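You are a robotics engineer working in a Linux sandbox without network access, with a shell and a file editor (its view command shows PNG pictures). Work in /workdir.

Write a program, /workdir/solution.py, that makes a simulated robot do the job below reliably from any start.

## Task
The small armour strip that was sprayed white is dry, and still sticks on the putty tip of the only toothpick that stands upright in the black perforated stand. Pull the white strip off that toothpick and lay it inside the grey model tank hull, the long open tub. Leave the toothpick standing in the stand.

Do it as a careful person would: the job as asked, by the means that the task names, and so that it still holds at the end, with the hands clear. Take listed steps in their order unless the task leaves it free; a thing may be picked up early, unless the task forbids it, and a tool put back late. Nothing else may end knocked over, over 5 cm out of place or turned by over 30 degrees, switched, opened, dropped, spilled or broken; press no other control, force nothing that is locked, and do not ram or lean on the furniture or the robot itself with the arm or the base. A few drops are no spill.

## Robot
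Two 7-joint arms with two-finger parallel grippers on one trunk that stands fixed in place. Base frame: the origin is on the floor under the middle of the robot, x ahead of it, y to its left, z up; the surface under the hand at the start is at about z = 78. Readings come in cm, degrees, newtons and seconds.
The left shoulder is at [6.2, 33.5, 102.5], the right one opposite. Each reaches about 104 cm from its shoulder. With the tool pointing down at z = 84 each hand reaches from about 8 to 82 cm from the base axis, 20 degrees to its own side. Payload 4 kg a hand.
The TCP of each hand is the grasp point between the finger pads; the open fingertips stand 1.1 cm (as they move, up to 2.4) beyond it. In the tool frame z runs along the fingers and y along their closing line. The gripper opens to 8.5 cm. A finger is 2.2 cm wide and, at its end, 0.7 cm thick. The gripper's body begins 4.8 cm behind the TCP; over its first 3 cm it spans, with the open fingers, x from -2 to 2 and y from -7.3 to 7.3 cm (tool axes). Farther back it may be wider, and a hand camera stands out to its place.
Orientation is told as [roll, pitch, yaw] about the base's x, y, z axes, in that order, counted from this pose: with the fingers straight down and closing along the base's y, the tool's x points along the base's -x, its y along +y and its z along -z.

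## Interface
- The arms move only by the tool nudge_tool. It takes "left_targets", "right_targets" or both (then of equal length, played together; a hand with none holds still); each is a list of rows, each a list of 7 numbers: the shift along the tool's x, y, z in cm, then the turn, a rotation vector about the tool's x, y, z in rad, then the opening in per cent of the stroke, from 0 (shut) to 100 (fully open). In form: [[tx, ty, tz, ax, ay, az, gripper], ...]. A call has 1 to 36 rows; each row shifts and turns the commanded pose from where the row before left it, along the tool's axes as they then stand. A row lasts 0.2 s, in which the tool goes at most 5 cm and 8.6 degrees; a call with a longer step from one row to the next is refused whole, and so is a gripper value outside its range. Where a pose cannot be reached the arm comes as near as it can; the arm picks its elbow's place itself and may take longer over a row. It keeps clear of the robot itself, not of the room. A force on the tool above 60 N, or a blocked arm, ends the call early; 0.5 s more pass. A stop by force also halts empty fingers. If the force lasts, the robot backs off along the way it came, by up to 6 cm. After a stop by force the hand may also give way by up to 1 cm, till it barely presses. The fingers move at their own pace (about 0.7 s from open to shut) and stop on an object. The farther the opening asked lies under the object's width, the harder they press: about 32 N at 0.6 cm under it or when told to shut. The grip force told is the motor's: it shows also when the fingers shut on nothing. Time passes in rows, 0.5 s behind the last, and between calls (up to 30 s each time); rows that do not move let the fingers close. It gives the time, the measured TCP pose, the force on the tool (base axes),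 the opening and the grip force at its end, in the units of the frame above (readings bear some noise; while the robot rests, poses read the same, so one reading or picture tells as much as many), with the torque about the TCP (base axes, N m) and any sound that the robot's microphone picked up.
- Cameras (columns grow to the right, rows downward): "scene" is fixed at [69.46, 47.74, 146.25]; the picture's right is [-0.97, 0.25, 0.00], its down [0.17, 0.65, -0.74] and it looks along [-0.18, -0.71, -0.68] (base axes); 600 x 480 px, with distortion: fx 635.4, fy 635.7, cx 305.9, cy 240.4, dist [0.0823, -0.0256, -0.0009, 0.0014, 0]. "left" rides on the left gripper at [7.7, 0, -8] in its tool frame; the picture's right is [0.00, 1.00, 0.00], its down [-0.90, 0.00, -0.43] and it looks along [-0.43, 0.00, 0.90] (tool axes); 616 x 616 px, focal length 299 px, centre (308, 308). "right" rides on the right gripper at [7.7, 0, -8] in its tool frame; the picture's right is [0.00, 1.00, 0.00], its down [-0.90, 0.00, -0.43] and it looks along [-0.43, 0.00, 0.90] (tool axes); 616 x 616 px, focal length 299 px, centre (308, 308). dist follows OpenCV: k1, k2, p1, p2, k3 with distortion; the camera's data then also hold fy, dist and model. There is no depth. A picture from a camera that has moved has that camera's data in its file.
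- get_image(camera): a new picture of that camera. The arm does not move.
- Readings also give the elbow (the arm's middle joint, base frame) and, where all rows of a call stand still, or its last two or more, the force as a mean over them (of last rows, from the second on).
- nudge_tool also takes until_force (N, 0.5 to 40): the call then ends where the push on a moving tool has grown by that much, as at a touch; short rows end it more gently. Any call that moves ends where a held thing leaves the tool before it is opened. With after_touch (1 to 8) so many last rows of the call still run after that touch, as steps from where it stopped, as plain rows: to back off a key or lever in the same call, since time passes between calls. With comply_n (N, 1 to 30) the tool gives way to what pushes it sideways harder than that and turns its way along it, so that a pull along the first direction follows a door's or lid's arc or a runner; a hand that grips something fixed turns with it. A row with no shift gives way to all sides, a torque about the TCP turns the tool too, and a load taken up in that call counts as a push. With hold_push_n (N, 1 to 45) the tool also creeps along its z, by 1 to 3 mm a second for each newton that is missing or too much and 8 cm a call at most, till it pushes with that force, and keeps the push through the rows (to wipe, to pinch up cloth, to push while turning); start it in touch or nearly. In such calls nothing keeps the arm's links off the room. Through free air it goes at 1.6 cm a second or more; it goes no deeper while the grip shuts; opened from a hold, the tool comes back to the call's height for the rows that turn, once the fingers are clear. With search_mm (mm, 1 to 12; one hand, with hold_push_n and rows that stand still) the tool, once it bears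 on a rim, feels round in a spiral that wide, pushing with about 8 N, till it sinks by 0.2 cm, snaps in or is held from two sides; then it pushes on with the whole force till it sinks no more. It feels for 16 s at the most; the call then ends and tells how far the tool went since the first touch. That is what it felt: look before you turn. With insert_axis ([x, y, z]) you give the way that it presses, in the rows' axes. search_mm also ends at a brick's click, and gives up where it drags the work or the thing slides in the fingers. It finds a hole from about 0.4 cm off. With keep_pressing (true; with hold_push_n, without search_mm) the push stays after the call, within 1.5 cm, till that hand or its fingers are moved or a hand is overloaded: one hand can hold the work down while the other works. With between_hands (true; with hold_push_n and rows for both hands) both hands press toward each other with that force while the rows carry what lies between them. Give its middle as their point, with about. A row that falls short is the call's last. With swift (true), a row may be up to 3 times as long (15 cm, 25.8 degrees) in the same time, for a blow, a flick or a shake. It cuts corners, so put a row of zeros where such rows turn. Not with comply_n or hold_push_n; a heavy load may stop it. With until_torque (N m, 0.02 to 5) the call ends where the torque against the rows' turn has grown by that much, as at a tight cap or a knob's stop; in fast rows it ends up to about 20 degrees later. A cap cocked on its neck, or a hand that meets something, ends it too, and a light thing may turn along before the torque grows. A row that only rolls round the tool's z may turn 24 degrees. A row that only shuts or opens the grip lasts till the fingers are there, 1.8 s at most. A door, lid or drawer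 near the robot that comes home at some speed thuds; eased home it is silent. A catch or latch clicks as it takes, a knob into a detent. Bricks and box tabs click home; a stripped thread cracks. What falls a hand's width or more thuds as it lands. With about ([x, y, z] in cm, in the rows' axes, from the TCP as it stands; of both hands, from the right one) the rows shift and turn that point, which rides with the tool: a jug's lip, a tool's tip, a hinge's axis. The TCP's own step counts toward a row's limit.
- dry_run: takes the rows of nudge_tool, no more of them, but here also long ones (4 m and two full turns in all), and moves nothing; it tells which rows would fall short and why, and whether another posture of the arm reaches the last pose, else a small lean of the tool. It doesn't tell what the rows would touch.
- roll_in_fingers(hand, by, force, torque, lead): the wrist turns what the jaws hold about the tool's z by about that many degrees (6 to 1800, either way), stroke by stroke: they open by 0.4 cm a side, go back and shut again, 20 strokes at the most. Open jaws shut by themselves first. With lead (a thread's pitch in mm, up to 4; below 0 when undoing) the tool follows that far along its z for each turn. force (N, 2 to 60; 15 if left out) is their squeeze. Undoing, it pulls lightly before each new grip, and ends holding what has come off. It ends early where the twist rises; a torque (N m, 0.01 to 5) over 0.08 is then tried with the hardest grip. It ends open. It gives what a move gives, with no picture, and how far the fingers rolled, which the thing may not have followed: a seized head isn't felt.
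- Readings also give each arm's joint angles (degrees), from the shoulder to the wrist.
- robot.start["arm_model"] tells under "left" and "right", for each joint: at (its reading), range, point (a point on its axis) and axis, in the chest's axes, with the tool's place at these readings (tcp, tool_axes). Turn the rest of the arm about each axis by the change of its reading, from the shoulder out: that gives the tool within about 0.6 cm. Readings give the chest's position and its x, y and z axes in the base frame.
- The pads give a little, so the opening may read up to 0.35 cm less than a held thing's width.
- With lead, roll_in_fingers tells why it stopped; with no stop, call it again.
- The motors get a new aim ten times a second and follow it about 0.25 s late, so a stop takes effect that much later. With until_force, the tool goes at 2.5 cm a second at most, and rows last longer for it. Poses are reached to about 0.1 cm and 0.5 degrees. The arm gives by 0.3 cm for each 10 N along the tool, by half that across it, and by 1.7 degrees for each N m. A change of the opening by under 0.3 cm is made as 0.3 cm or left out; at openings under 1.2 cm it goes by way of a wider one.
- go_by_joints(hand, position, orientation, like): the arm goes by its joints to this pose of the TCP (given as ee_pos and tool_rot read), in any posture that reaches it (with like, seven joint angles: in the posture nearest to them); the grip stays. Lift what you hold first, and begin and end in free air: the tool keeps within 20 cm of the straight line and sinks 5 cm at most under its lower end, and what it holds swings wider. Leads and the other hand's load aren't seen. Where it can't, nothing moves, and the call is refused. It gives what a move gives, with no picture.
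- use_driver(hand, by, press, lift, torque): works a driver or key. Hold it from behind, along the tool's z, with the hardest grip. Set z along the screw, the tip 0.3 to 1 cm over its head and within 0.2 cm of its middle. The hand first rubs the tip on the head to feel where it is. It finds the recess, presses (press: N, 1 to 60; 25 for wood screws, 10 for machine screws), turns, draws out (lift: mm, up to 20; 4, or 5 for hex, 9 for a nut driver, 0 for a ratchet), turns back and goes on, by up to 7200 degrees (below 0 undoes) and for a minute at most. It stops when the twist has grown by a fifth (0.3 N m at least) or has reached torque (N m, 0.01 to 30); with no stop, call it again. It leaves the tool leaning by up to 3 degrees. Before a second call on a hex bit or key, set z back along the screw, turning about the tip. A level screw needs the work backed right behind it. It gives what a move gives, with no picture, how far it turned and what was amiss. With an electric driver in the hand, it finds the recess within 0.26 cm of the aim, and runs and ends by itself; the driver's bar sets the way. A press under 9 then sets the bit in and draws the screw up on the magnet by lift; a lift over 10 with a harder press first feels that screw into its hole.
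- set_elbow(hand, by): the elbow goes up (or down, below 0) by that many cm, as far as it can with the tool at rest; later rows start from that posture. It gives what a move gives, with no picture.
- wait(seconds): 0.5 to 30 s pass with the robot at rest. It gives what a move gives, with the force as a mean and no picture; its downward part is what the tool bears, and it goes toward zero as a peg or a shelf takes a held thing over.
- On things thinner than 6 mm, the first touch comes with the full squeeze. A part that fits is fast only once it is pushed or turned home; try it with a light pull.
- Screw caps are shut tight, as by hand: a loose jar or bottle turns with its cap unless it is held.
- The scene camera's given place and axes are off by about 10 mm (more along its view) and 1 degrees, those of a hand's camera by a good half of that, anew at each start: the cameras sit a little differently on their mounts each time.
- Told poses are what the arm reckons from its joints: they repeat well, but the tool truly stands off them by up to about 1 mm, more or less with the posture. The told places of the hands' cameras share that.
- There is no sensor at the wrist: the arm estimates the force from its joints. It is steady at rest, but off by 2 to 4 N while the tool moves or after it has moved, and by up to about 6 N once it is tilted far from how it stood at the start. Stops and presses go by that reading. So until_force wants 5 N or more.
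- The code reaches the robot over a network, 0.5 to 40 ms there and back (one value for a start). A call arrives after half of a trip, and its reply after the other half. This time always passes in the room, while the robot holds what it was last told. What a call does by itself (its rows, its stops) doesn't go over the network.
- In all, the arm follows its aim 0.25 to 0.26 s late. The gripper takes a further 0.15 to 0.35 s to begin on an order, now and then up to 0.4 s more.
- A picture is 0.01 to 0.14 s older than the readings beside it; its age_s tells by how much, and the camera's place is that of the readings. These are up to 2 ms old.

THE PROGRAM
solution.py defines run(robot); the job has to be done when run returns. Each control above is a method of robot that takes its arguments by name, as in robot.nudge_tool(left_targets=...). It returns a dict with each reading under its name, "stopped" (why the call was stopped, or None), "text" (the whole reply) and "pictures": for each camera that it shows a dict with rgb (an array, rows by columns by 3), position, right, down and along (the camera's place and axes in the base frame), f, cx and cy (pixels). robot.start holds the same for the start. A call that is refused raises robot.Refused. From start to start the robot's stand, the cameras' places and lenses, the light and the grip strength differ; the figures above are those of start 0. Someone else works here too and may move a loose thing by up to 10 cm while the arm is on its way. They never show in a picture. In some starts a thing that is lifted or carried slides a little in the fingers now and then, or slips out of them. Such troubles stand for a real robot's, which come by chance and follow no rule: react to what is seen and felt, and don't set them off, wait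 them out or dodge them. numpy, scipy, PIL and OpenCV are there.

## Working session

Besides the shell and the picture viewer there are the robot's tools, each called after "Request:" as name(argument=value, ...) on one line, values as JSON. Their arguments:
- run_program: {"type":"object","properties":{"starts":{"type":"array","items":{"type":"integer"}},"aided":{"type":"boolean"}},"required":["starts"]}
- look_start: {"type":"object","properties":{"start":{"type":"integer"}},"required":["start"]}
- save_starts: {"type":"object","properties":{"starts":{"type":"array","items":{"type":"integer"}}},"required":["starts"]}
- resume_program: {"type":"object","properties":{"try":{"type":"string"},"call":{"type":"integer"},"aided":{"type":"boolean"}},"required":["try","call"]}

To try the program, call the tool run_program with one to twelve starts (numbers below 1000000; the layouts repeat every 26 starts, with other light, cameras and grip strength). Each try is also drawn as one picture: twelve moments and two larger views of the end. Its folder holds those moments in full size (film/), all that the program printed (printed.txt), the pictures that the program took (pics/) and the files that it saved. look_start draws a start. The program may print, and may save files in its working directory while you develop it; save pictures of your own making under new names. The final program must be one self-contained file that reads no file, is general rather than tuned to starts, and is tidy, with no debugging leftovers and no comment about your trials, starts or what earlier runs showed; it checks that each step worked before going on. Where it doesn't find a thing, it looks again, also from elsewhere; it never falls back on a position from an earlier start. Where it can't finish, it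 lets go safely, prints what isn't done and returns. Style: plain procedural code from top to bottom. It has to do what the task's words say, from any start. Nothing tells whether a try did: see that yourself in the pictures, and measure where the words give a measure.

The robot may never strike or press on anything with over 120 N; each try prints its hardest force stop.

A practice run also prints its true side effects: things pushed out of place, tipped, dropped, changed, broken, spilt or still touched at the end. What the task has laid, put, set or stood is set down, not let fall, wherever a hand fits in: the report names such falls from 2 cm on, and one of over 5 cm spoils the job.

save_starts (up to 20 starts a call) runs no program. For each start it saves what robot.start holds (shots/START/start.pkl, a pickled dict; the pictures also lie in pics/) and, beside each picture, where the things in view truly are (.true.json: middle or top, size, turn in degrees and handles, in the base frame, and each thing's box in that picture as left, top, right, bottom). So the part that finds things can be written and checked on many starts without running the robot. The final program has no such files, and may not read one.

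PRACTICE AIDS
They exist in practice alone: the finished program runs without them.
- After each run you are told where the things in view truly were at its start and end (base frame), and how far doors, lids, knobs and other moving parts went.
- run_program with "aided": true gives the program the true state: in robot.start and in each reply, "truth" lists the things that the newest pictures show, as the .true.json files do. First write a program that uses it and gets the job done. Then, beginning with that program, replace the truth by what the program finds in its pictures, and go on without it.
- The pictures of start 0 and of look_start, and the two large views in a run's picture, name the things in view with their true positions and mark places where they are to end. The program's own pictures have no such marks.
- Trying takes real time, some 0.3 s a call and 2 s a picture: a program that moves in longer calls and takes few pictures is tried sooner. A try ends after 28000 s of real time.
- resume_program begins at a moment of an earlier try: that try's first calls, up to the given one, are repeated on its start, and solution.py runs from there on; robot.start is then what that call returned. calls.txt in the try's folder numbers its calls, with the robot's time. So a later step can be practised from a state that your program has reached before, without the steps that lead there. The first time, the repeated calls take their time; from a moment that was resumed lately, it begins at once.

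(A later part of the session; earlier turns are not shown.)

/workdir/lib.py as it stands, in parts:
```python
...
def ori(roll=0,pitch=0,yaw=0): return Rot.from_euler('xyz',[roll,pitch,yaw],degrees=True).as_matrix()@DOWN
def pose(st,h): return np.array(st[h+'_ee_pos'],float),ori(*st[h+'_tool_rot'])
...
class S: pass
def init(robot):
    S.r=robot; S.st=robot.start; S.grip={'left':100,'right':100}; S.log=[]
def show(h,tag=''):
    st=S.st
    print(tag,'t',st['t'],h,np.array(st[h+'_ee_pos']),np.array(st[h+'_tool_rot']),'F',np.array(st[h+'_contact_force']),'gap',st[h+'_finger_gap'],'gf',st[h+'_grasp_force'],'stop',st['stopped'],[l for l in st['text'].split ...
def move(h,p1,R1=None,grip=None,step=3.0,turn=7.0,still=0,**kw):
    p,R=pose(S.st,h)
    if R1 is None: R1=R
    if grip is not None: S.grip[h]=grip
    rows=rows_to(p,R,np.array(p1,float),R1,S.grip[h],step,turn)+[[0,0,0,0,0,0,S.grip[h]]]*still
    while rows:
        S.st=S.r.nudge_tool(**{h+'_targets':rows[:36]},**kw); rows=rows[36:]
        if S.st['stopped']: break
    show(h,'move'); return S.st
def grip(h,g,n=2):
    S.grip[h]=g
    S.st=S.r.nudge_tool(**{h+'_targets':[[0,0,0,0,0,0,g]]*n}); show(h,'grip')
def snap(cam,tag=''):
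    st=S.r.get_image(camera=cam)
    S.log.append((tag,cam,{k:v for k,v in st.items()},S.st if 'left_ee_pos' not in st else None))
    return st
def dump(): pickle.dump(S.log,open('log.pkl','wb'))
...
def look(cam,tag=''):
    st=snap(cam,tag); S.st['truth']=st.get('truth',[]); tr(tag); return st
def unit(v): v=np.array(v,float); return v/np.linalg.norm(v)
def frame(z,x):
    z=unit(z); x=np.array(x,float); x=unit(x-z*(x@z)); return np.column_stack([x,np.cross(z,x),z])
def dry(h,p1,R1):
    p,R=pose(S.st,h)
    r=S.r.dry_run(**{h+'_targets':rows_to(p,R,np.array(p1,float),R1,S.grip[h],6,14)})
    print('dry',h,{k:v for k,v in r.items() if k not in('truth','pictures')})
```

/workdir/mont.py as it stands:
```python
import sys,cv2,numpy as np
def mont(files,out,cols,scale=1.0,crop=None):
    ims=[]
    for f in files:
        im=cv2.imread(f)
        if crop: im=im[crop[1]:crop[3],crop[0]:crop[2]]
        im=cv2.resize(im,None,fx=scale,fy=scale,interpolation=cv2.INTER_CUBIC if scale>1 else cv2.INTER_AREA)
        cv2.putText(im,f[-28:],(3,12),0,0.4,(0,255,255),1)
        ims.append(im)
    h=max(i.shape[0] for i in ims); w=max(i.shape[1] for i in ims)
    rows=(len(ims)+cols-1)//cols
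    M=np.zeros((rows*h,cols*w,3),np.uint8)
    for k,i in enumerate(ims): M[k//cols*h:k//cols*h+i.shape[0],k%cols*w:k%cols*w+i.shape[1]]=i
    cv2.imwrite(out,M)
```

View /workdir/m1.png

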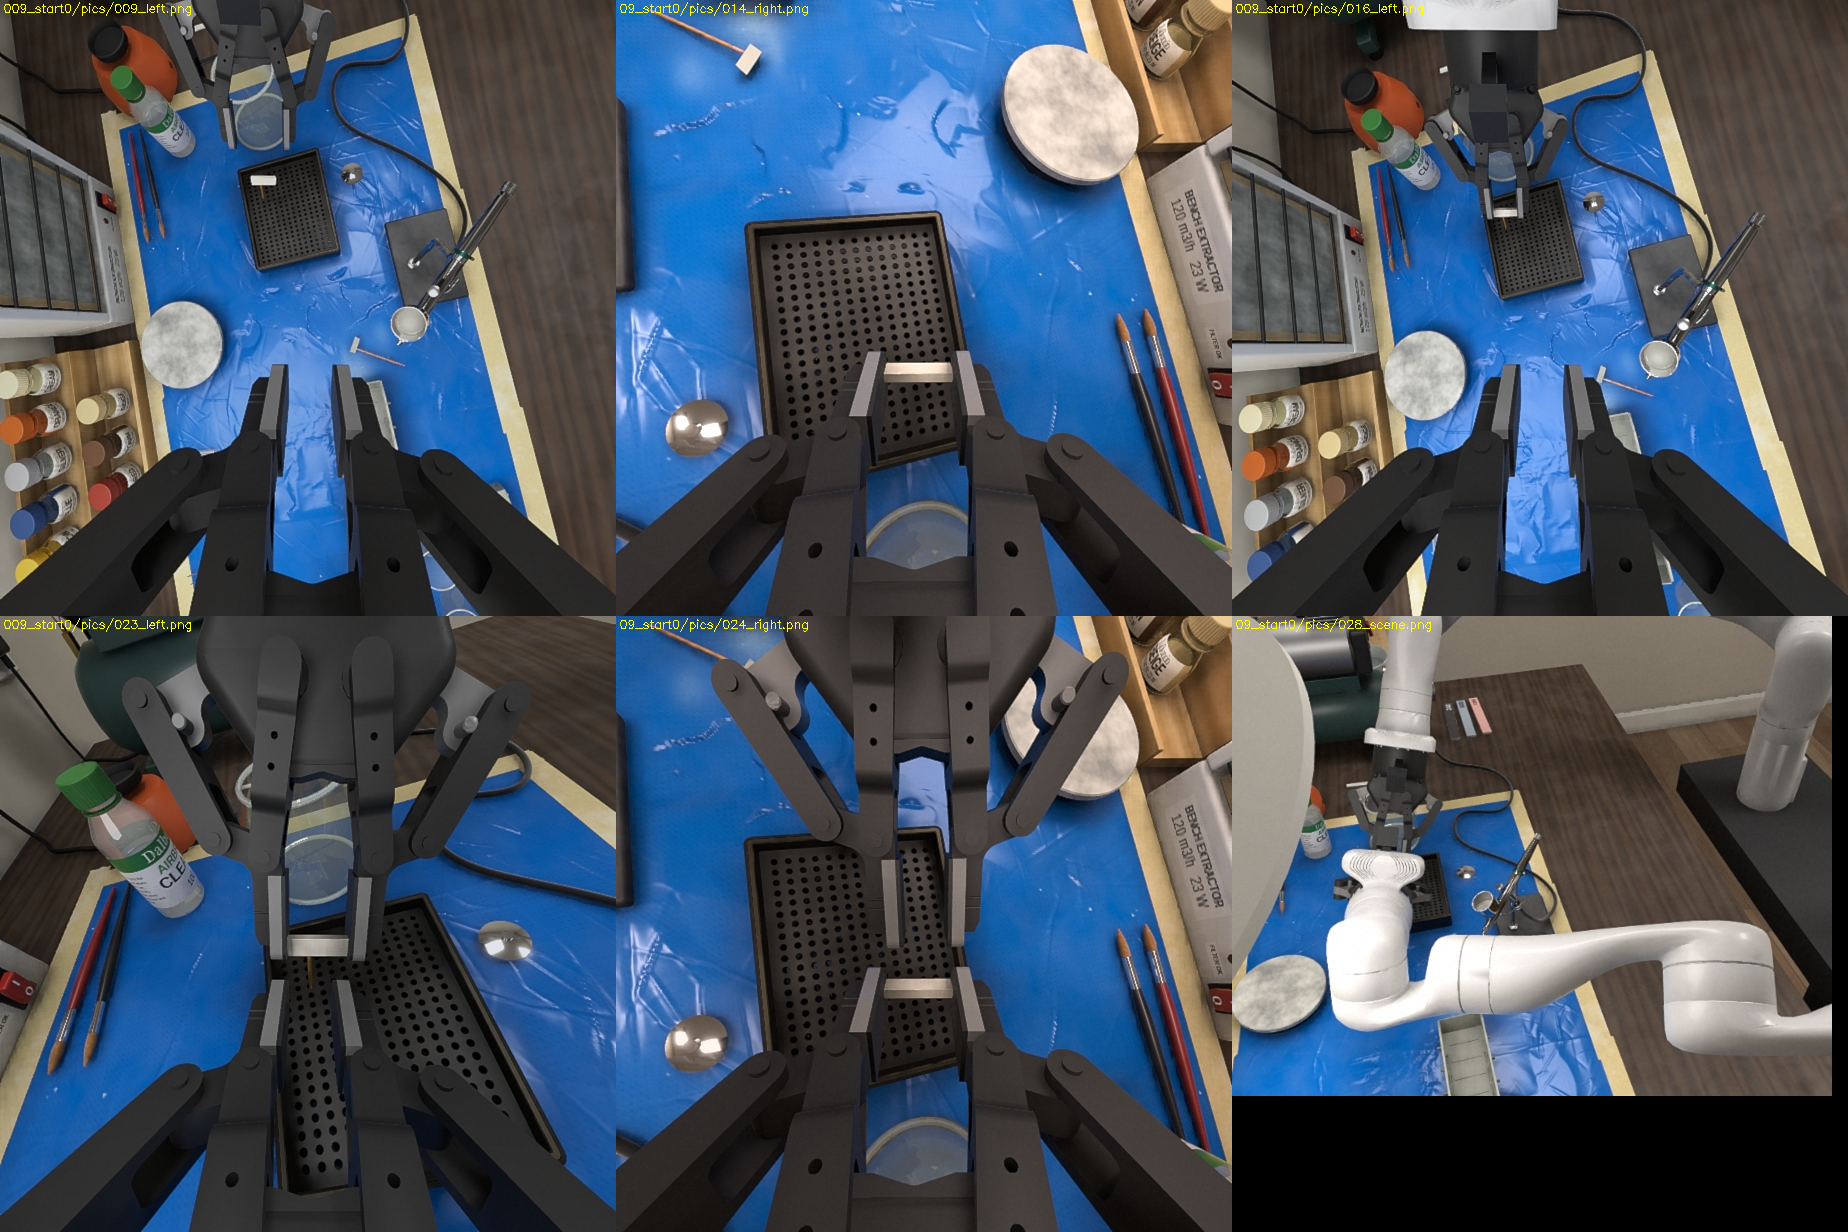

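```bash
cd /workdir; cat > e7.py <<'E'
def run(robot):
    init(robot)
    move('right',[45,-30,110],ori())
    move('left',[45,20,110],ori())
    move('right',[55,-30,115],ori(0,-60,0)); move('right',[58,-30,118],ori(0,-110,0)); snap('right')
    move('left',[55,20,115],ori(0,-60,0)); move('left',[58,20,118],ori(0,-110,0)); snap('left')
    move('left',[55,10,105],ori(0,-110,0)); snap('left')
    move('right',[55,-15,105],ori(0,-110,0)); snap('right')
    dump()
E
cat lib.py e7.py > solution.py
```

```text
(no output)
```

Request:
run_program(starts=[0], aided=true)

```text
start 0: the program ran to its end; ended at 18 s after 12 calls; force stops 0; side effects: none; picture: runs/010_start0/film.png
truly, at the start (base frame, cm): toothpick with putty middle [74.5, -21.9, 81.3], turned -10.0 degrees; airbrush needle stop middle [54.5, -10.5, 93.9], turned to 0.0 degrees (shut 0.0, open 270.0); airbrush trigger middle [60.5, -4.7, 92.0], turned to -0.0 degrees (shut 0.0, open 22.0); airbrush middle [59.1, -5.5, 90.8], turned -134.0 degrees; braided air hose middle [57.3, -33.0, 79.9]; model stowage box middle [56.0, 20.0, 79.0], turned -80.0 degrees; airbrush cup lid middle [63.0, -22.5, 78.5], turned -90.0 degrees; airbrush holder middle [57.7, -8.6, 85.2], turned -90.0 degrees; toothpick with putty middle [64.9, 1.1, 78.3], turned 59.0 degrees; long side armour plate middle [55.3, 26.9, 78.2], turned -84.0 degrees; painted armour strip middle [73.4, -21.6, 84.3], turned -10.0 degrees; model tank hull middle [68.0, 12.4, 79.6], turned -90.0 degrees; mixing cup middle [64.0, 23.5, 80.0], turned -90.0 degrees; small bent armour plate middle [67.4, -0.9, 78.5], turned 59.0 degrees; spray-out pot middle [73.0, -33.0, 82.3], turned -90.0 degrees; perforated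 parts stand middle [72.0, -19.4, 79.2], turned -90.0 degrees
truly, at the end (base frame, cm): toothpick with putty middle [74.5, -21.9, 81.3], turned -10.0 degrees; airbrush trigger middle [60.5, -4.7, 92.0], turned to -0.0 degrees (shut 0.0, open 22.0); airbrush middle [59.1, -5.5, 90.8], turned -134.0 degrees; airbrush needle stop middle [54.5, -10.5, 93.9], turned to 0.0 degrees (shut 0.0, open 270.0); model stowage box middle [56.0, 20.0, 79.0], turned -80.0 degrees; model tank hull middle [68.0, 12.4, 79.6], turned -90.0 degrees; toothpick with putty middle [64.9, 1.1, 78.3], turned 59.0 degrees; small bent armour plate middle [67.4, -0.9, 78.5], turned 59.0 degrees; airbrush holder middle [57.7, -8.6, 85.2], turned -90.0 degrees; painted armour strip middle [73.4, -21.6, 84.3], turned -10.0 degrees; braided air hose middle [57.3, -33.0, 79.9]; spray-out pot middle [73.0, -33.0, 82.3], turned -90.0 degrees; airbrush cup lid middle [63.0, -22.5, 78.5], turned -90.0 degrees; compressor switch middle [71.1, -65.4, 99.5], turned to 12.0 degrees (shut -12.0, open 12.0); perforated parts stand middle [72.0, -19.4, 79.2], turned -90.0 degrees; pressure knob middle [64.5, -63.0, 91.6], turned to 150.0 degrees (shut 0.0, open 300.0)
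truly, parts that move: airbrush needle stop turns from 0 (shut) to 270 (open) degrees: 0 at the start, 0 to 0 on the way, 0 at the end; airbrush trigger turns from 0 (shut) to 22 (open) degrees: -0 at the start, -0 to -0 on the way, -0 at the end; compressor switch turns from -12 (shut) to 12 (open) degrees: 12 at the start, 12 to 12 on the way, 12 at the end; pressure knob turns from 0 (shut) to 300 (open) degrees: 150 at the start, 150 to 150 on the way, 150 at the end
move t 1.1 right [ 44.97 -30.03 110.07] [ 0.  -0.1  0.1] F [ 0.2 -0.4  0.9] gap 8.51 gf 0.0 stop None []
move t 2.8 left [ 44.98  20.09 109.96] [ 0.   0.1 -0.1] F [-0.1 -0.7  0.3] gap 8.51 gf 0.1 stop None []
move t 5.4 right [ 54.98 -29.98 114.99] [ -0.7 -60.1   0.4] F [-1.1  2.7 -1.1] gap 8.51 gf 0.0 stop None []
move t 10.0 right [ 57.38 -29.97 117.32] [ 179.3  -82.3 -179.3] F [-0.1  1.9 -1.9] gap 8.51 gf 0.1 stop None ['right hand out of reach, approached as far as the arm can: row 7 (row 7: joint 4 at its end (1 is at the shoulder); short by 0.4 cm and 6.0 degrees)']
move t 12.7 left [ 55.03  20.   115.07] [ -0.4 -60.1   0.5] F [-0.6 -1.1 -2.3] gap 8.51 gf 0.1 stop None []
move t 15.5 left [ 57.96  19.92 117.97] [ 179.7  -69.8 -179.7] F [-0.5 -1.2 -0.9] gap 8.51 gf 0.1 stop None []
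move t 17.2 left [ 55.01  10.06 105.02] [ 179.6  -69.8 -179.8] F [-0.5 -2.7 -2.7] gap 8.51 gf 0.0 stop None []
move t 17.9 right [ 57.46 -29.71 117.21] [-180.   -81.9  179.9] F [-1.   1.2 -1.8] gap 8.51 gf 0.0 stop None ['right hand out of reach, approached as far as the arm can: row 1 (row 1: joint 4 at its end (1 is at the shoulder); short by 2.5 cm and 2.0 degrees)']
```

```bash
cd /workdir; python3 -c "
from mont import *
import glob
f=sorted(glob.glob('runs/010_start0/pics/*.png'))[3:6]
print(f)
mont(f,'m1.png',3,1)
for g in f: print(open(g[:-3]+'json').read())
"
```

```text
['runs/010_start0/pics/006_right.png', 'runs/010_start0/pics/010_left.png', 'runs/010_start0/pics/012_left.png']
{"position": [50.59, -29.89, 108.68], "right": [0.0011, 1.0, 0.0025], "down": [-0.5457, -0.0016, 0.8379], "along": [0.8379, -0.0024, 0.5457], "f": 299.0, "cx": 308.0, "cy": 308.0, "age_s": 0.03}
{"position": [53.13, 19.97, 107.95], "right": [-0.0002, 1.0, 0.003], "down": [-0.7149, -0.0024, 0.6992], "along": [0.6992, -0.002, 0.7149], "f": 299.0, "cx": 308.0, "cy": 308.0, "age_s": 0.041}
{"position": [50.19, 10.13, 94.98], "right": [0.0014, 1.0, 0.0029], "down": [-0.7147, -0.001, 0.6995], "along": [0.6995, -0.0031, 0.7147], "f": 299.0, "cx": 308.0, "cy": 308.0, "age_s": 0.024}
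```

View /workdir/m1.png

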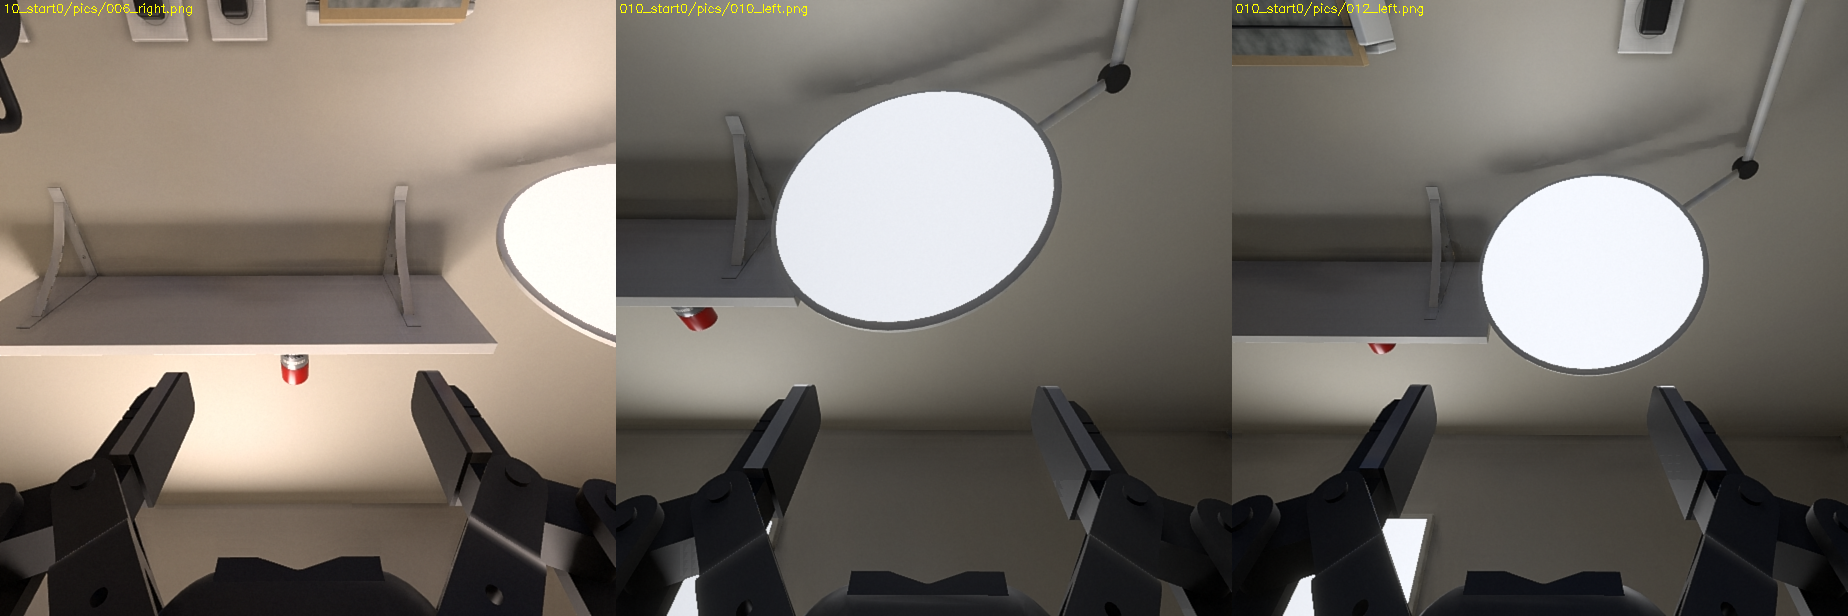

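```bash
cd /workdir; cat > cams.py <<'E'
import json,cv2,numpy as np
def load(f):
    c=json.load(open(f[:-3]+'json')); c['rgb']=cv2.imread(f)[:,:,::-1].copy()
    for k in('position','right','down','along'): c[k]=np.array(c[k],float)
    return c
def ray(c,uv):
    uv=np.atleast_2d(uv).astype(float)
    d=((uv[:,0]-c['cx'])/c['f'])[:,None]*c['right']+((uv[:,1]-c['cy'])/c['f'])[:,None]*c['down']+c['along']
    return d/np.linalg.norm(d,axis=1)[:,None]
def proj(c,P):
    d=np.atleast_2d(P)-c['position']; z=d@c['along']
    return np.stack([c['cx']+c['f']*(d@c['right'])/z,c['cy']+c['f']*(d@c['down'])/z],-1)
E
python3 - <<'E'
from cams import *
from scipy.optimize import least_squares
obs=[]
for f,seed in (('010_left',(300,200)),('012_left',(360,270))):
    c=load(f'runs/010_start0/pics/{f}.png')
    m=(c['rgb'].min(2)>215).astype(np.uint8); n,l=cv2.connectedComponents(m)
    cs,_=cv2.findContours((l==l[seed[1],seed[0]]).astype(np.uint8),0,1)
    obs.append((c['position'],ray(c,cs[0][::5,0])))
def res(x):
    n=np.array([x[3],x[4],1]);o=[]
    for p,d in obs:
        t=((x[:3]-p)@n)/(d@n); o.append(np.linalg.norm(p+t[:,None]*d-x[:3],axis=1)-x[5])
    return np.concatenate(o)
r=least_squares(res,[85,15,130,0,0,15]);print(r.x,np.std(r.fun))
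E
cat > kin.py <<'E'
import pickle,numpy as np
from scipy.spatial.transform import Rotation as Rot
st=pickle.load(open('shots/0/start.pkl','rb')); AM=st['arm_model']; CH=np.array(st['chest position'])
def fk(h,q):
    m=AM[h]; R=np.eye(3); t=np.zeros(3); pts=[]
    for i in range(7):
        p=np.array(m['point'][i]); pts.append(R@p+t+CH)
        Q=Rot.from_rotvec(np.array(m['axis'][i])*np.radians(q[i]-m['at'][i])).as_matrix()
        t=t+R@(p-Q@p); R=R@Q
    return R@np.array(m['tcp'])+t+CH, R@np.array(m['tool_axes']).T, np.array(pts)
if __name__=='__main__':
    np.set_printoptions(precision=2,suppress=True)
    for h in AM:
        P=np.array(AM[h]['point']); print(np.linalg.norm(np.diff(P,axis=0),axis=1),np.linalg.norm(P[5]-AM[h]['tcp']),P[1]+CH)
    p,R,pts=fk('left',[13.6, 57.0, -13.3, 21.3, -16.0, 91.1, 82.8]);print(p,pts)
E
python3 kin.py
```

```text
[ 89.80666007  17.17093315 124.22666514   0.41573459   0.22558597
  17.43633254] 0.09126875198114377
[12.85 21.05 21.05 20.85 10.59 16.74] 30.950029079146276 [  6.2   33.5  102.48]
[12.85 21.05 21.04 20.85 10.59 16.74] 30.950027463638868 [  5.74 -33.47 102.48]
[ 69.69  -0.25 105.3 ] [[  6.    33.    89.64]
 [  6.13  33.52 102.48]
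 [ 23.43  30.   113.94]
 [ 40.35  25.26 125.52]
 [ 59.45  18.21 130.04]
 [ 69.26  14.91 132.28]
 [ 69.49   6.71 117.69]]
```

```bash
cd /workdir; cat > e8.py <<'E'
def run(robot):
    init(robot)
    c=np.array([73.45,-21.6,84.3]); k=np.array([74.5,-21.9,81.3])
    F=Rot.from_euler('xyz',[0,-12,-10],degrees=True).as_matrix(); e1,e2,e3=F.T
    t=np.radians(35); a=np.radians(28); b=np.radians(9)
    d=e2*np.cos(b)-e1*np.sin(b)
    RR=frame(e2*np.sin(t)-e3*np.cos(t),e3); RL=frame(-d*np.cos(a)-e3*np.sin(a),e3)
    move('right',[68,-24,102],ori(0,0,-60),grip=55)
    move('left',[52,8,106],ori(0,0,80))
    move('left',[62,2,104],RL,grip=22); print(S.st['left_elbow'],S.st['left_joint angles'])
    pr=c-RR[:,2]*1.85
    move('right',pr-RR[:,2]*4+[0,0,6],RR)
    move('right',pr-RR[:,2]*4,RR); look('right')
    g=k+e3*0.4
    pl=g-RL[:,2]*1.7
    move('left',pl-RL[:,2]*14+[0,0,10],RL)
    move('right',pr,RR,step=1,still=2)
    grip('right',29,4); look('right')
    move('left',pl-RL[:,2]*8,RL); look('left')
    dry('left',pl,RL)
    move('left',pl-RL[:,2]*3,RL,step=1); look('left')
    move('left',pl,RL,step=0.5,still=2); look('left'); look('right'); print(S.st['left_elbow'],S.st['left_joint angles'])
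    grip('left',0,4); look('left'); look('right'); look('scene')
    for i in range(4):
        p,_=pose(S.st,'right')
        move('right',p+e3*0.3,RR,step=0.15,still=2); look('left'); show('left')
    move('right',pr+e3*3,RR,step=1); look('left'); look('right')
    grip('left',22,3); look('left')
    move('left',pl-RL[:,2]*6,RL,step=1); look('left')
    dump()
E
cat lib.py e8.py > solution.py
```

```text
(no output)
```

Request:
run_program(starts=[0], aided=true)

```text
start 0: the program ran to its end; ended at 38 s after 37 calls; force stops 0; side effects: strip is still touched; picture: runs/011_start0/film.png
truly, at the start (base frame, cm): toothpick with putty middle [74.5, -21.9, 81.3], turned -10.0 degrees; airbrush needle stop middle [54.5, -10.5, 93.9], turned to 0.0 degrees (shut 0.0, open 270.0); airbrush trigger middle [60.5, -4.7, 92.0], turned to -0.0 degrees (shut 0.0, open 22.0); airbrush middle [59.1, -5.5, 90.8], turned -134.0 degrees; braided air hose middle [57.3, -33.0, 79.9]; model stowage box middle [56.0, 20.0, 79.0], turned -80.0 degrees; airbrush cup lid middle [63.0, -22.5, 78.5], turned -90.0 degrees; airbrush holder middle [57.7, -8.6, 85.2], turned -90.0 degrees; toothpick with putty middle [64.9, 1.1, 78.3], turned 59.0 degrees; long side armour plate middle [55.3, 26.9, 78.2], turned -84.0 degrees; painted armour strip middle [73.4, -21.6, 84.3], turned -10.0 degrees; model tank hull middle [68.0, 12.4, 79.6], turned -90.0 degrees; mixing cup middle [64.0, 23.5, 80.0], turned -90.0 degrees; small bent armour plate middle [67.4, -0.9, 78.5], turned 59.0 degrees; spray-out pot middle [73.0, -33.0, 82.3], turned -90.0 degrees; perforated parts stand middle [72.0, -19.4, 79.2], turned -90.0 degrees
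truly, at the end (base frame, cm): toothpick with putty middle [74.7, -22.0, 81.3], turned -12.0 degrees; painted armour strip middle [73.0, -21.4, 87.2], turned -10.0 degrees; perforated parts stand middle [72.2, -19.4, 79.2], turned -90.0 degrees; spray-out pot middle [73.0, -33.0, 82.3], turned -90.0 degrees; airbrush cup lid middle [63.0, -22.5, 78.5], turned -90.0 degrees; cleaner bottle cap middle [85.0, -33.5, 88.9], turned -82.0 degrees; cleaner bottle middle [85.0, -33.5, 83.7], turned -82.0 degrees; airbrush middle [59.1, -5.5, 90.8], turned -134.0 degrees; airbrush trigger middle [60.5, -4.7, 92.0], turned to -0.0 degrees (shut 0.0, open 22.0); turntable platter middle [89.2, -5.5, 79.9], turned to 0.0 degrees (shut 0.0, open 360.0); airbrush holder middle [57.7, -8.6, 85.2], turned -90.0 degrees; painting turntable middle [89.2, -5.5, 78.7], turned -90.0 degrees; toothpick with putty middle [64.9, 1.1, 78.3], turned 59.0 degrees; braided air hose middle [57.3, -33.0, 79.9]; cement brush middle [90.4, -29.0, 78.5], turned 93.0 degrees; airbrush needle stop middle [54.5, -10.5, 93.9], turned to 0.0 degrees (shut 0.0, open 270.0)
truly, parts that move: airbrush needle stop turns from 0 (shut) to 270 (open) degrees: 0 at the start, 0 to 0 on the way, 0 at the end; airbrush trigger turns from 0 (shut) to 22 (open) degrees: -0 at the start, -0 to -0 on the way, -0 at the end; extractor switch turns from -12 (shut) to 12 (open) degrees: -12 at the start, -12 to -12 on the way, -12 at the end; turntable platter turns from 0 (shut) to 360 (open) degrees: 0 at the start, 0 to 0 on the way, 0 at the end
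09] [ 14.7  34.1 -91.5] F [0.3 1.9 0.8] gap 2.77 gf 18.0 stop None []
     toothpick [74.7, -22.0, 81.3] -11.0 13 [78.1, 84.6]
     painted a [73.6, -21.6, 84.7] -10.0 11 [84.0, 85.3]
     perforate [72.2, -19.4, 79.2] -90.0 0 [78.1, 80.3]
 t 28.8 left [ 74.3  -20.34  82.4 ] [-26.1  61.5  65.9] F [ 1.6 -2.2  0.3] gap 0.18 gf 25.5 stop None []
move t 30.3 right [ 72.93 -22.66  86.36] [ 14.1  34.2 -91.9] F [ 0.7  2.9 -0.1] gap 2.77 gf 17.7 stop None []
     toothpick [74.7, -22.0, 81.3] -11.0 13 [78.1, 84.6]
     painted a [73.6, -21.5, 84.9] -10.0 11 [84.2, 85.6]
     perforate [72.2, -19.4, 79.2] -90.0 0 [78.1, 80.3]
 t 30.3 left [ 74.3  -20.34  82.4 ] [-26.1  61.5  66. ] F [ 1.4 -2.3  0.3] gap 0.18 gf 25.7 stop None []
move t 31.8 right [ 72.84 -22.63  86.65] [ 14.7  34.1 -91.5] F [ 0.4  3.8 -0.7] gap 2.77 gf 18.2 stop None []
     toothpick [74.7, -22.0, 81.3] -11.0 13 [78.1, 84.6]
     painted a [73.5, -21.5, 85.2] -10.0 11 [84.5, 85.9]
     perforate [72.2, -19.4, 79.2] -90.0 0 [78.1, 80.3]
 t 31.8 left [ 74.3  -20.33  82.4 ] [-26.   61.5  66. ] F [ 1.3 -2.2  0.1] gap 0.18 gf 24.9 stop None []
move t 33.3 right [ 72.72 -22.61  87.01] [ 14.7  34.1 -91.5] F [1.1 3.9 0.3] gap 2.77 gf 17.8 stop None []
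     toothpick [74.7, -22.0, 81.3] -11.0 13 [78.1, 84.6]
     painted a [73.4, -21.5, 85.6] -10.0 11 [84.9, 86.2]
     perforate [72.2, -19.4, 79.2] -90.0 0 [78.1, 80.3]
 t 33.3 left [ 74.3  -20.33  82.4 ] [-26.1  61.5  66. ] F [ 1.3 -2.3 -0.1] gap 0.18 gf 24.9 stop None []
move t 34.2 right [ 72.37 -22.49  88.71] [ 14.6  34.  -92.1] F [0.  1.8 0. ] gap 2.77 gf 18.3 stop None []
     toothpick [74.7, -22.0, 81.3] -12.0 13 [78.1, 84.6]
     painted a [73.0, -21.4, 87.3] -10.0 11 [86.6, 87.9]
     perforate [72.2, -19.4, 79.2] -90.0 0 [78.1, 80.3]
     toothpick [74.7, -22.0, 81.3] -12.0 13 [78.1, 84.6]
     painted a [73.0, -21.4, 87.2] -10.0 11 [86.6, 87.9]
     perforate [72.2, -19.4, 79.2] -90.0 0 [78.1, 80.3]
grip t 35.8 left [ 74.3  -20.34  82.4 ] [-26.1  61.5  66. ] F [ 1.4 -2.3 -0.2] gap 1.89 gf 0.1 stop None []
     toothpick [74.7, -22.0, 81.3] -12.0 12 [78.1, 84.6]
     painted a [73.0, -21.4, 87.2] -10.0 11 [86.5, 87.9]
     perforate [72.2, -19.4, 79.2] -90.0 0 [78.1, 80.3]
move t 37.6 left [ 73.82 -14.94  85.08] [-26.1  61.5  66. ] F [ 1.4 -3.2 -0.3] gap 1.89 gf 0.1 stop None []
     toothpick [74.7, -22.0, 81.3] -12.0 12 [78.1, 84.6]
     painted a [73.0, -21.4, 87.2] -10.0 11 [86.5, 87.9]
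     perforate [72.2, -19.4, 79.2] -90.0 0 [78.1, 80.3]
```

```bash
cd /workdir; grep -v '^     ' runs/011_start0/printed.txt | head -19 | cut -c1-260; head -38 runs/011_start0/calls.txt | tr '\n' ';' | sed 's/nudge_tool/N/g;s/get_image/I/g'; python3 -c "
from mont import *
import glob
f=sorted(glob.glob('runs/011_start0/pics/*.png'))[3:]
print([x.split('/')[-1] for x in f])
mont([f[i] for i in (0,2,3,4,5,6,-4,-1)],'m1.png',4,1.6,(158,200,458,500))
"
```

```text
move t 3.1 right [ 68.   -24.01 102.09] [  0.1  -0.1 -60. ] F [1.1 1.7 2.2] gap 4.74 gf 0.0 stop None []
move t 6.0 left [ 52.     7.97 106.01] [ 0.   0.  79.9] F [-1.8 -1.   0.1] gap 8.51 gf 0.1 stop None []
move t 8.5 left [ 62.03   2.09 104.08] [-25.7  61.5  66.1] F [ 0.9 -3.8  0.6] gap 1.85 gf 0.1 stop None []
[34.09, 39.09, 133.2] [-11.0, 43.5, -25.3, 81.7, -57.3, 58.3, 125.0]
move t 11.4 right [ 71.89 -24.64  94.94] [ 14.7  33.9 -91.7] F [ 2.5  0.1 -1.7] gap 4.74 gf 0.0 stop None []
move t 12.3 right [ 71.89 -24.65  88.99] [ 14.4  34.6 -91.9] F [ 0.2 -0.6  0.8] gap 4.74 gf 0.1 stop None []
move t 14.0 left [73.19 -7.8  98.39] [-25.2  61.5  66.7] F [ 0.5 -2.6 -0.8] gap 1.85 gf 0.2 stop None []
move t 16.4 right [ 72.93 -22.67  85.86] [ 14.7  34.1 -91.5] F [ 0.1  0.8 -0.2] gap 4.74 gf 0.1 stop None []
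grip t 18.4 right [ 73.   -22.71  85.79] [ 14.7  34.1 -91.5] F [0.1 1.4 0.3] gap 2.77 gf 18.4 stop None []
move t 20.7 left [ 73.71 -13.09  85.97] [-25.1  61.6  66.8] F [ 3.3 -3.2 -1.5] gap 1.85 gf 0.0 stop None []
dry left {'stopped': None, 'text': 'every row is in reach', 'every row is in reach': ''}
move t 22.6 left [ 74.08 -17.75  83.67] [-25.1  61.5  66.8] F [ 2.2 -3.6 -1.8] gap 1.85 gf 0.0 stop None []
move t 24.7 left [ 74.28 -20.27  82.45] [-26.1  61.5  65.9] F [ 0.8 -2.9  0.2] gap 1.85 gf 0.1 stop None []
[46.18, 21.5, 107.41] [16.7, 83.6, -19.6, 30.6, -53.3, 52.3, 112.9]
grip t 27.2 left [ 74.31 -20.32  82.43] [-26.2  61.5  65.9] F [ 1.6 -1.9  0.7] gap 0.18 gf 25.3 stop None ['heard: pop']
move t 28.8 right [ 72.99 -22.71  86.09] [ 14.7  34.1 -91.5] F [0.3 1.9 0.8] gap 2.77 gf 18.0 stop None []
 t 28.8 left [ 74.3  -20.34  82.4 ] [-26.1  61.5  65.9] F [ 1.6 -2.2  0.3] gap 0.18 gf 25.5 stop None []
move t 30.3 right [ 72.93 -22.66  86.36] [ 14.1  34.2 -91.9] F [ 0.7  2.9 -0.1] gap 2.77 gf 17.7 stop None []
 t 30.3 left [ 74.3  -20.34  82.4 ] [-26.1  61.5  66. ] F [ 1.4 -2.3  0.3] gap 0.18 gf 25.7 stop None []
1 3.1 s N;2 6.0 s N;3 8.5 s N;4 11.4 s N;5 12.3 s N;6 12.3 s I;7 14.0 s N;8 16.4 s N;9 18.4 s N;10 18.4 s I;11 20.7 s N;12 20.7 s I;13 20.8 s dry_run;14 22.6 s N;15 22.6 s I;16 24.7 s N;17 24.7 s I;18 24.7 s I;19 27.2 s N;20 27.2 s I;21 27.2 s I;22 27.2 s I;23 28.8 s N;24 28.8 s I;25 30.3 s N;26 30.3 s I;27 31.8 s N;28 31.8 s I;29 33.3 s N;30 33.3 s I;31 34.2 s N;32 34.2 s I;33 34.2 s I;34 35.8 s N;35 35.8 s I;36 37.6 s N;37 37.6 s I;['008_right.png', '013_right.png', '015_left.png', '019_left.png', '021_left.png', '022_right.png', '024_left.png', '025_right.png', '026_scene.png', '028_left.png', '030_left.png', '032_left.png', '035_left.png', '037_left.png',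 '038_right.png', '040_left.png', '042_left.png']
```

View /workdir/m1.png

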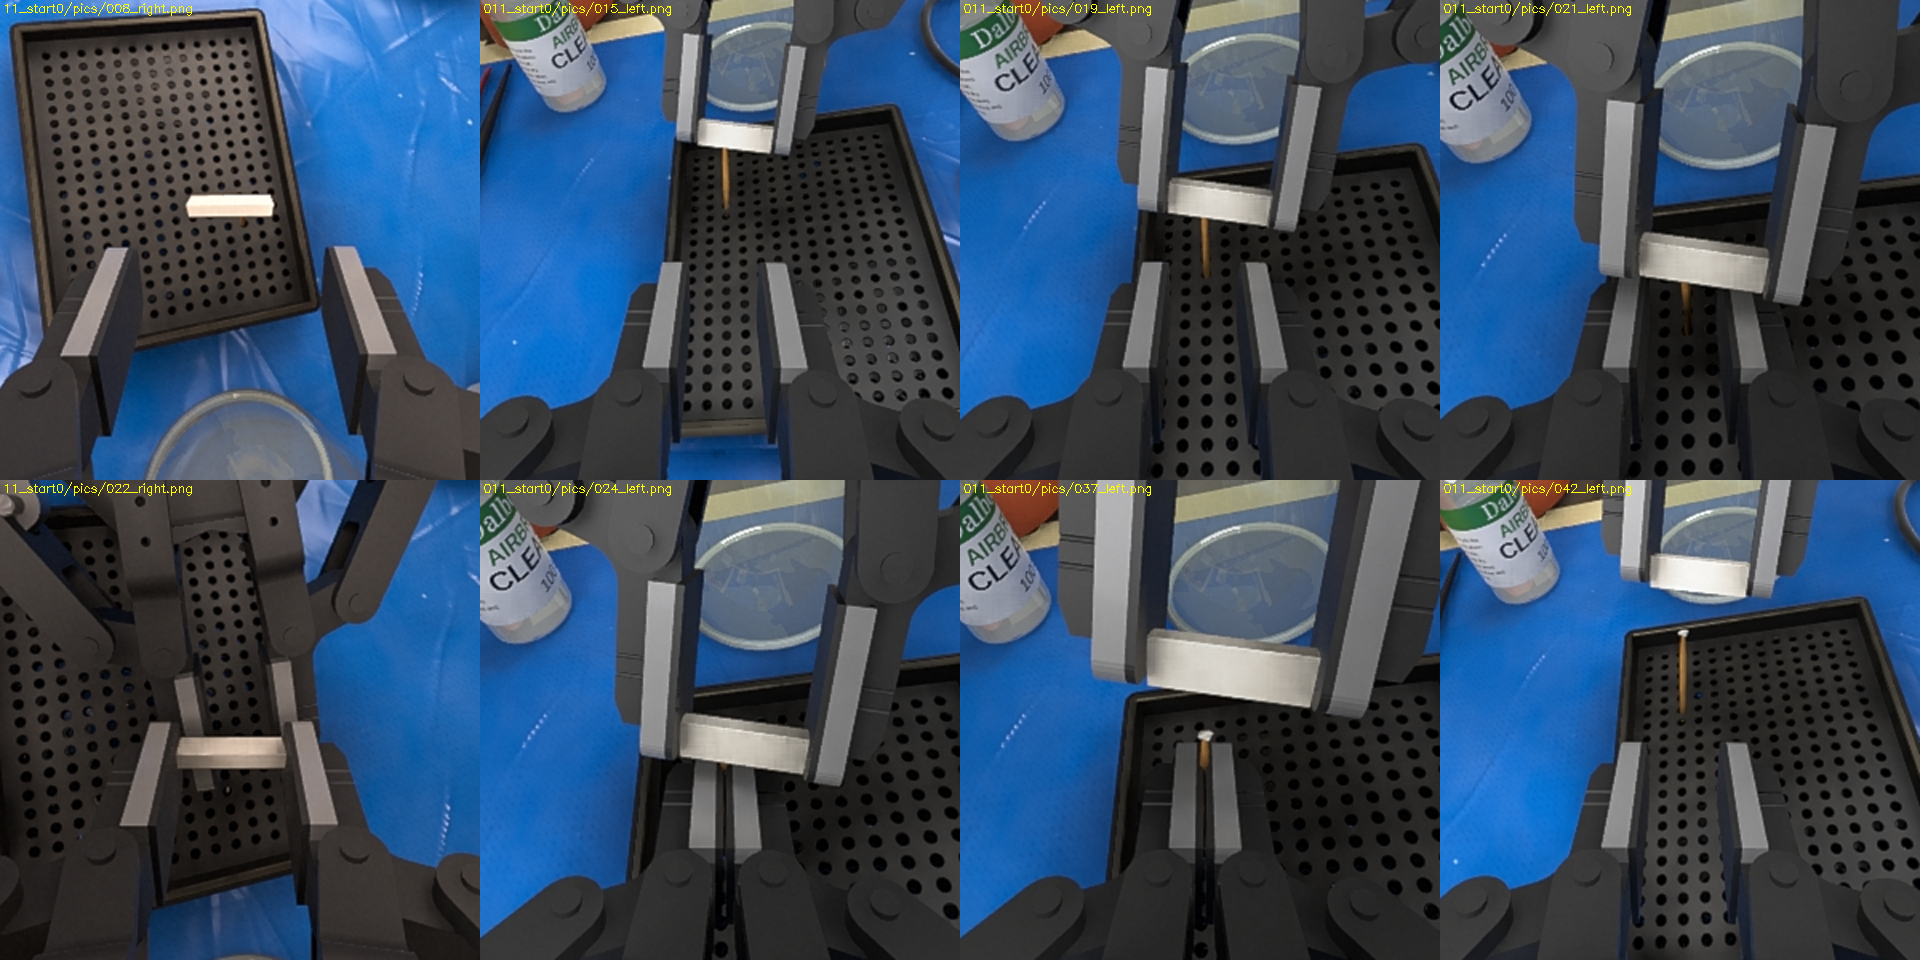

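```bash
cd /workdir; cat > e9.py <<'E'
SH={'left':np.array([6.2,33.5,102.5]),'right':np.array([6.2,-33.5,102.5])}
UP=np.array([0,0,1.])
def rot(axis,deg): return Rot.from_rotvec(unit(axis)*np.radians(deg)).as_matrix()
def reach(h,p,R): return np.linalg.norm(p-31*R[:,2]-SH[h])
def leaned(h,p,R,lim=70):
    ax=np.cross(UP,SH[h]-p)
    for a in range(0,60,2):
        if reach(h,p,rot(ax,a)@R)<lim: break
    return rot(ax,a)@R
K={}
def see(cam,tag):
    st=S.r.get_image(camera=cam)
    for t in st['truth']:
        n=t['name']
        if n.startswith('toothpick') and t['tilt']>45: n='lying'
        if n in K and np.linalg.norm(np.subtract(K[n]['centre'],t['centre']))>0.45 and n!='painted armour strip': print('MOVED',tag,S.st['t'],n,K[n]['centre'],t['centre'],K[n].get('yaw'),t.get('yaw'))
        K[n]=t
    c=st['pictures'][cam]
    S.log.append(dict(tag=tag,cam=cam,pic=c,truth=st['truth'],pose=pose(S.st,cam) if cam!='scene' else None,gap=S.st.get(cam+'_finger_gap')))
def show(h,tag=''):
    st=S.st; ex=[l for l in st['text'].split('\n') if 'heard' in l or 'left the' in l or 'reach' in l or 'leant' in l or 'stopped' in l]
    if ex: print(tag,st['t'],h,st[h+'_ee_pos'],'gap',st[h+'_finger_gap'],ex)
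def strip():
    t=K['painted armour strip']; F=Rot.from_euler('xyz',[0,-12,t['yaw']],degrees=True).as_matrix()
    return np.array(t['centre']),*F.T
def run(robot):
    init(robot)
    for t in robot.start['truth']: K[t['name']]=t
    K.pop('toothpick with putty',0)
    for h in ('left','right'): S.log.append(dict(tag='start',cam=h,pic=robot.start['pictures'][h],truth=robot.start['truth'],pose=pose(S.st,h),gap=S.st[h+'_finger_gap']))
    move('left',[53,14,106],ori()); see('left','lookout')
    move('right',[56,-26,106],ori()); see('right','lookout')
    move('right',[60,-14,106],ori()); see('right','lookout2')
    c,e1,e2,e3=strip()
    for i,az in enumerate((35,-35)):
        d=rot(UP,az)@e2; p=c+5*UP+4*d
        R=leaned('right',p,frame(-UP,d))
        if i==0:
            q=np.array([*p[:2],102]); move('right',q,leaned('right',q,R))
        move('right',p,R); see('right',f'view{i}')
    c,e1,e2,e3=strip()
    t=np.radians(35); a=np.radians(28)
    RR=frame(e2*np.sin(t)-e3*np.cos(t),e3)
    pr=c-RR[:,2]*1.85
    move('right',pr-RR[:,2]*4+[0,0,2],RR); see('right','pre0')
    move('right',pr-RR[:,2]*3,RR,grip=52); see('right','pre')
    if np.linalg.norm(strip()[0]-c)>0.3: print('strip moved; end'); return dump()
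    move('right',pr,RR,step=1,still=2)
    grip('right',29,4); see('right','gripped')
    g=np.array(K['toothpick with putty']['centre'])+e3*0.4
    for b in range(0,40):
        d=rot(e3,b)@e2; RL=frame(-d*np.cos(a)-e3*np.sin(a),e3); pl=g-RL[:,2]*1.7
        if reach('left',pl,RL)<71: break
    move('left',[52,8,106],ori(0,0,80))
    move('left',[pl[0]-12,pl[1]+22,104],RL,grip=24)
    move('left',pl-RL[:,2]*14+[0,0,10],RL); see('left','far')
    move('left',pl-RL[:,2]*7,RL); see('left','mid')
    move('left',pl-RL[:,2]*4,RL,step=1); see('left','near')
    move('left',pl,RL,step=0.5,still=2); see('left','in')
    grip('left',0,4); print('pinch',S.st['left_finger_gap'])
    move('right',pr+e3*0.7,RR,step=0.15,still=2); see('left','pull')
    move('right',pr+e3*3,RR,step=1); see('right','pulled')
    grip('left',24,3)
    move('left',pl-RL[:,2]*7,RL,step=1); see('left','after')
    move('left',pl-RL[:,2]*14+[0,0,10],RL)
    move('left',[pl[0]-14,pl[1]+24,104],RL)
    move('left',[52,14,106],ori(0,0,80)); move('left',[52,16,106],ori(0,0,0),grip=100); see('left','hull')
    move('left',[36,36,106],ori(0,0,0))
    def plan(h):
        H=K['model tank hull']; hc=np.array(H['centre']); u=np.array([np.cos(np.radians(H['yaw'])),np.sin(np.radians(H['yaw'])),0]); u*=np.sign(u[1]); v=np.cross(u,UP)
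        tip=np.array([*(hc-2*u)[:2],78.1+h])
        best=min(((a*a+3*b*b,a,b) for a in range(0,45,2) for b in range(0,30,2) if reach('right',tip+[0,0,7],rot(u,-a)@rot(v,b)@frame(-UP,v))<71.5))
        R=rot(u,-best[1])@rot(v,best[2])@frame(-UP,v); print('lean',best)
        return tip-2.35*R[:,2]+v*0.5,R
    p,R=plan(1.0)
    q=pr+[0,0,7]; move('right',q,RR); move('right',q,R); see('right','turned'); print('gap',S.st['right_finger_gap'])
    q=np.array([c[0]-1,p[1]-8,92]); move('right',q,leaned('right',q,R,72)); see('right','lane'); print('gap',S.st['right_finger_gap'])
    p,R=plan(1.0)
    move('right',p+[0,0,5],R); see('right','over'); print('gap',S.st['right_finger_gap'])
    p,R=plan(1.0)
    move('right',p+[0,0,5],R)
    move('right',p-[0,0,1],R,step=0.4,until_force=6); print(S.st['right_ee_pos'],p); see('right','down')
    move('right',pose(S.st,'right')[0]+[0,0,0.15],R)
    grip('right',45,3); see('right','open')
    move('right',p-5*R[:,2],R,step=1); see('right','end')
    print(K['painted armour strip'],K['model tank hull']['centre'],K['toothpick with putty']['centre'])
    dump()
E
cat lib.py e9.py > solution.py
```

```text
(no output)
```

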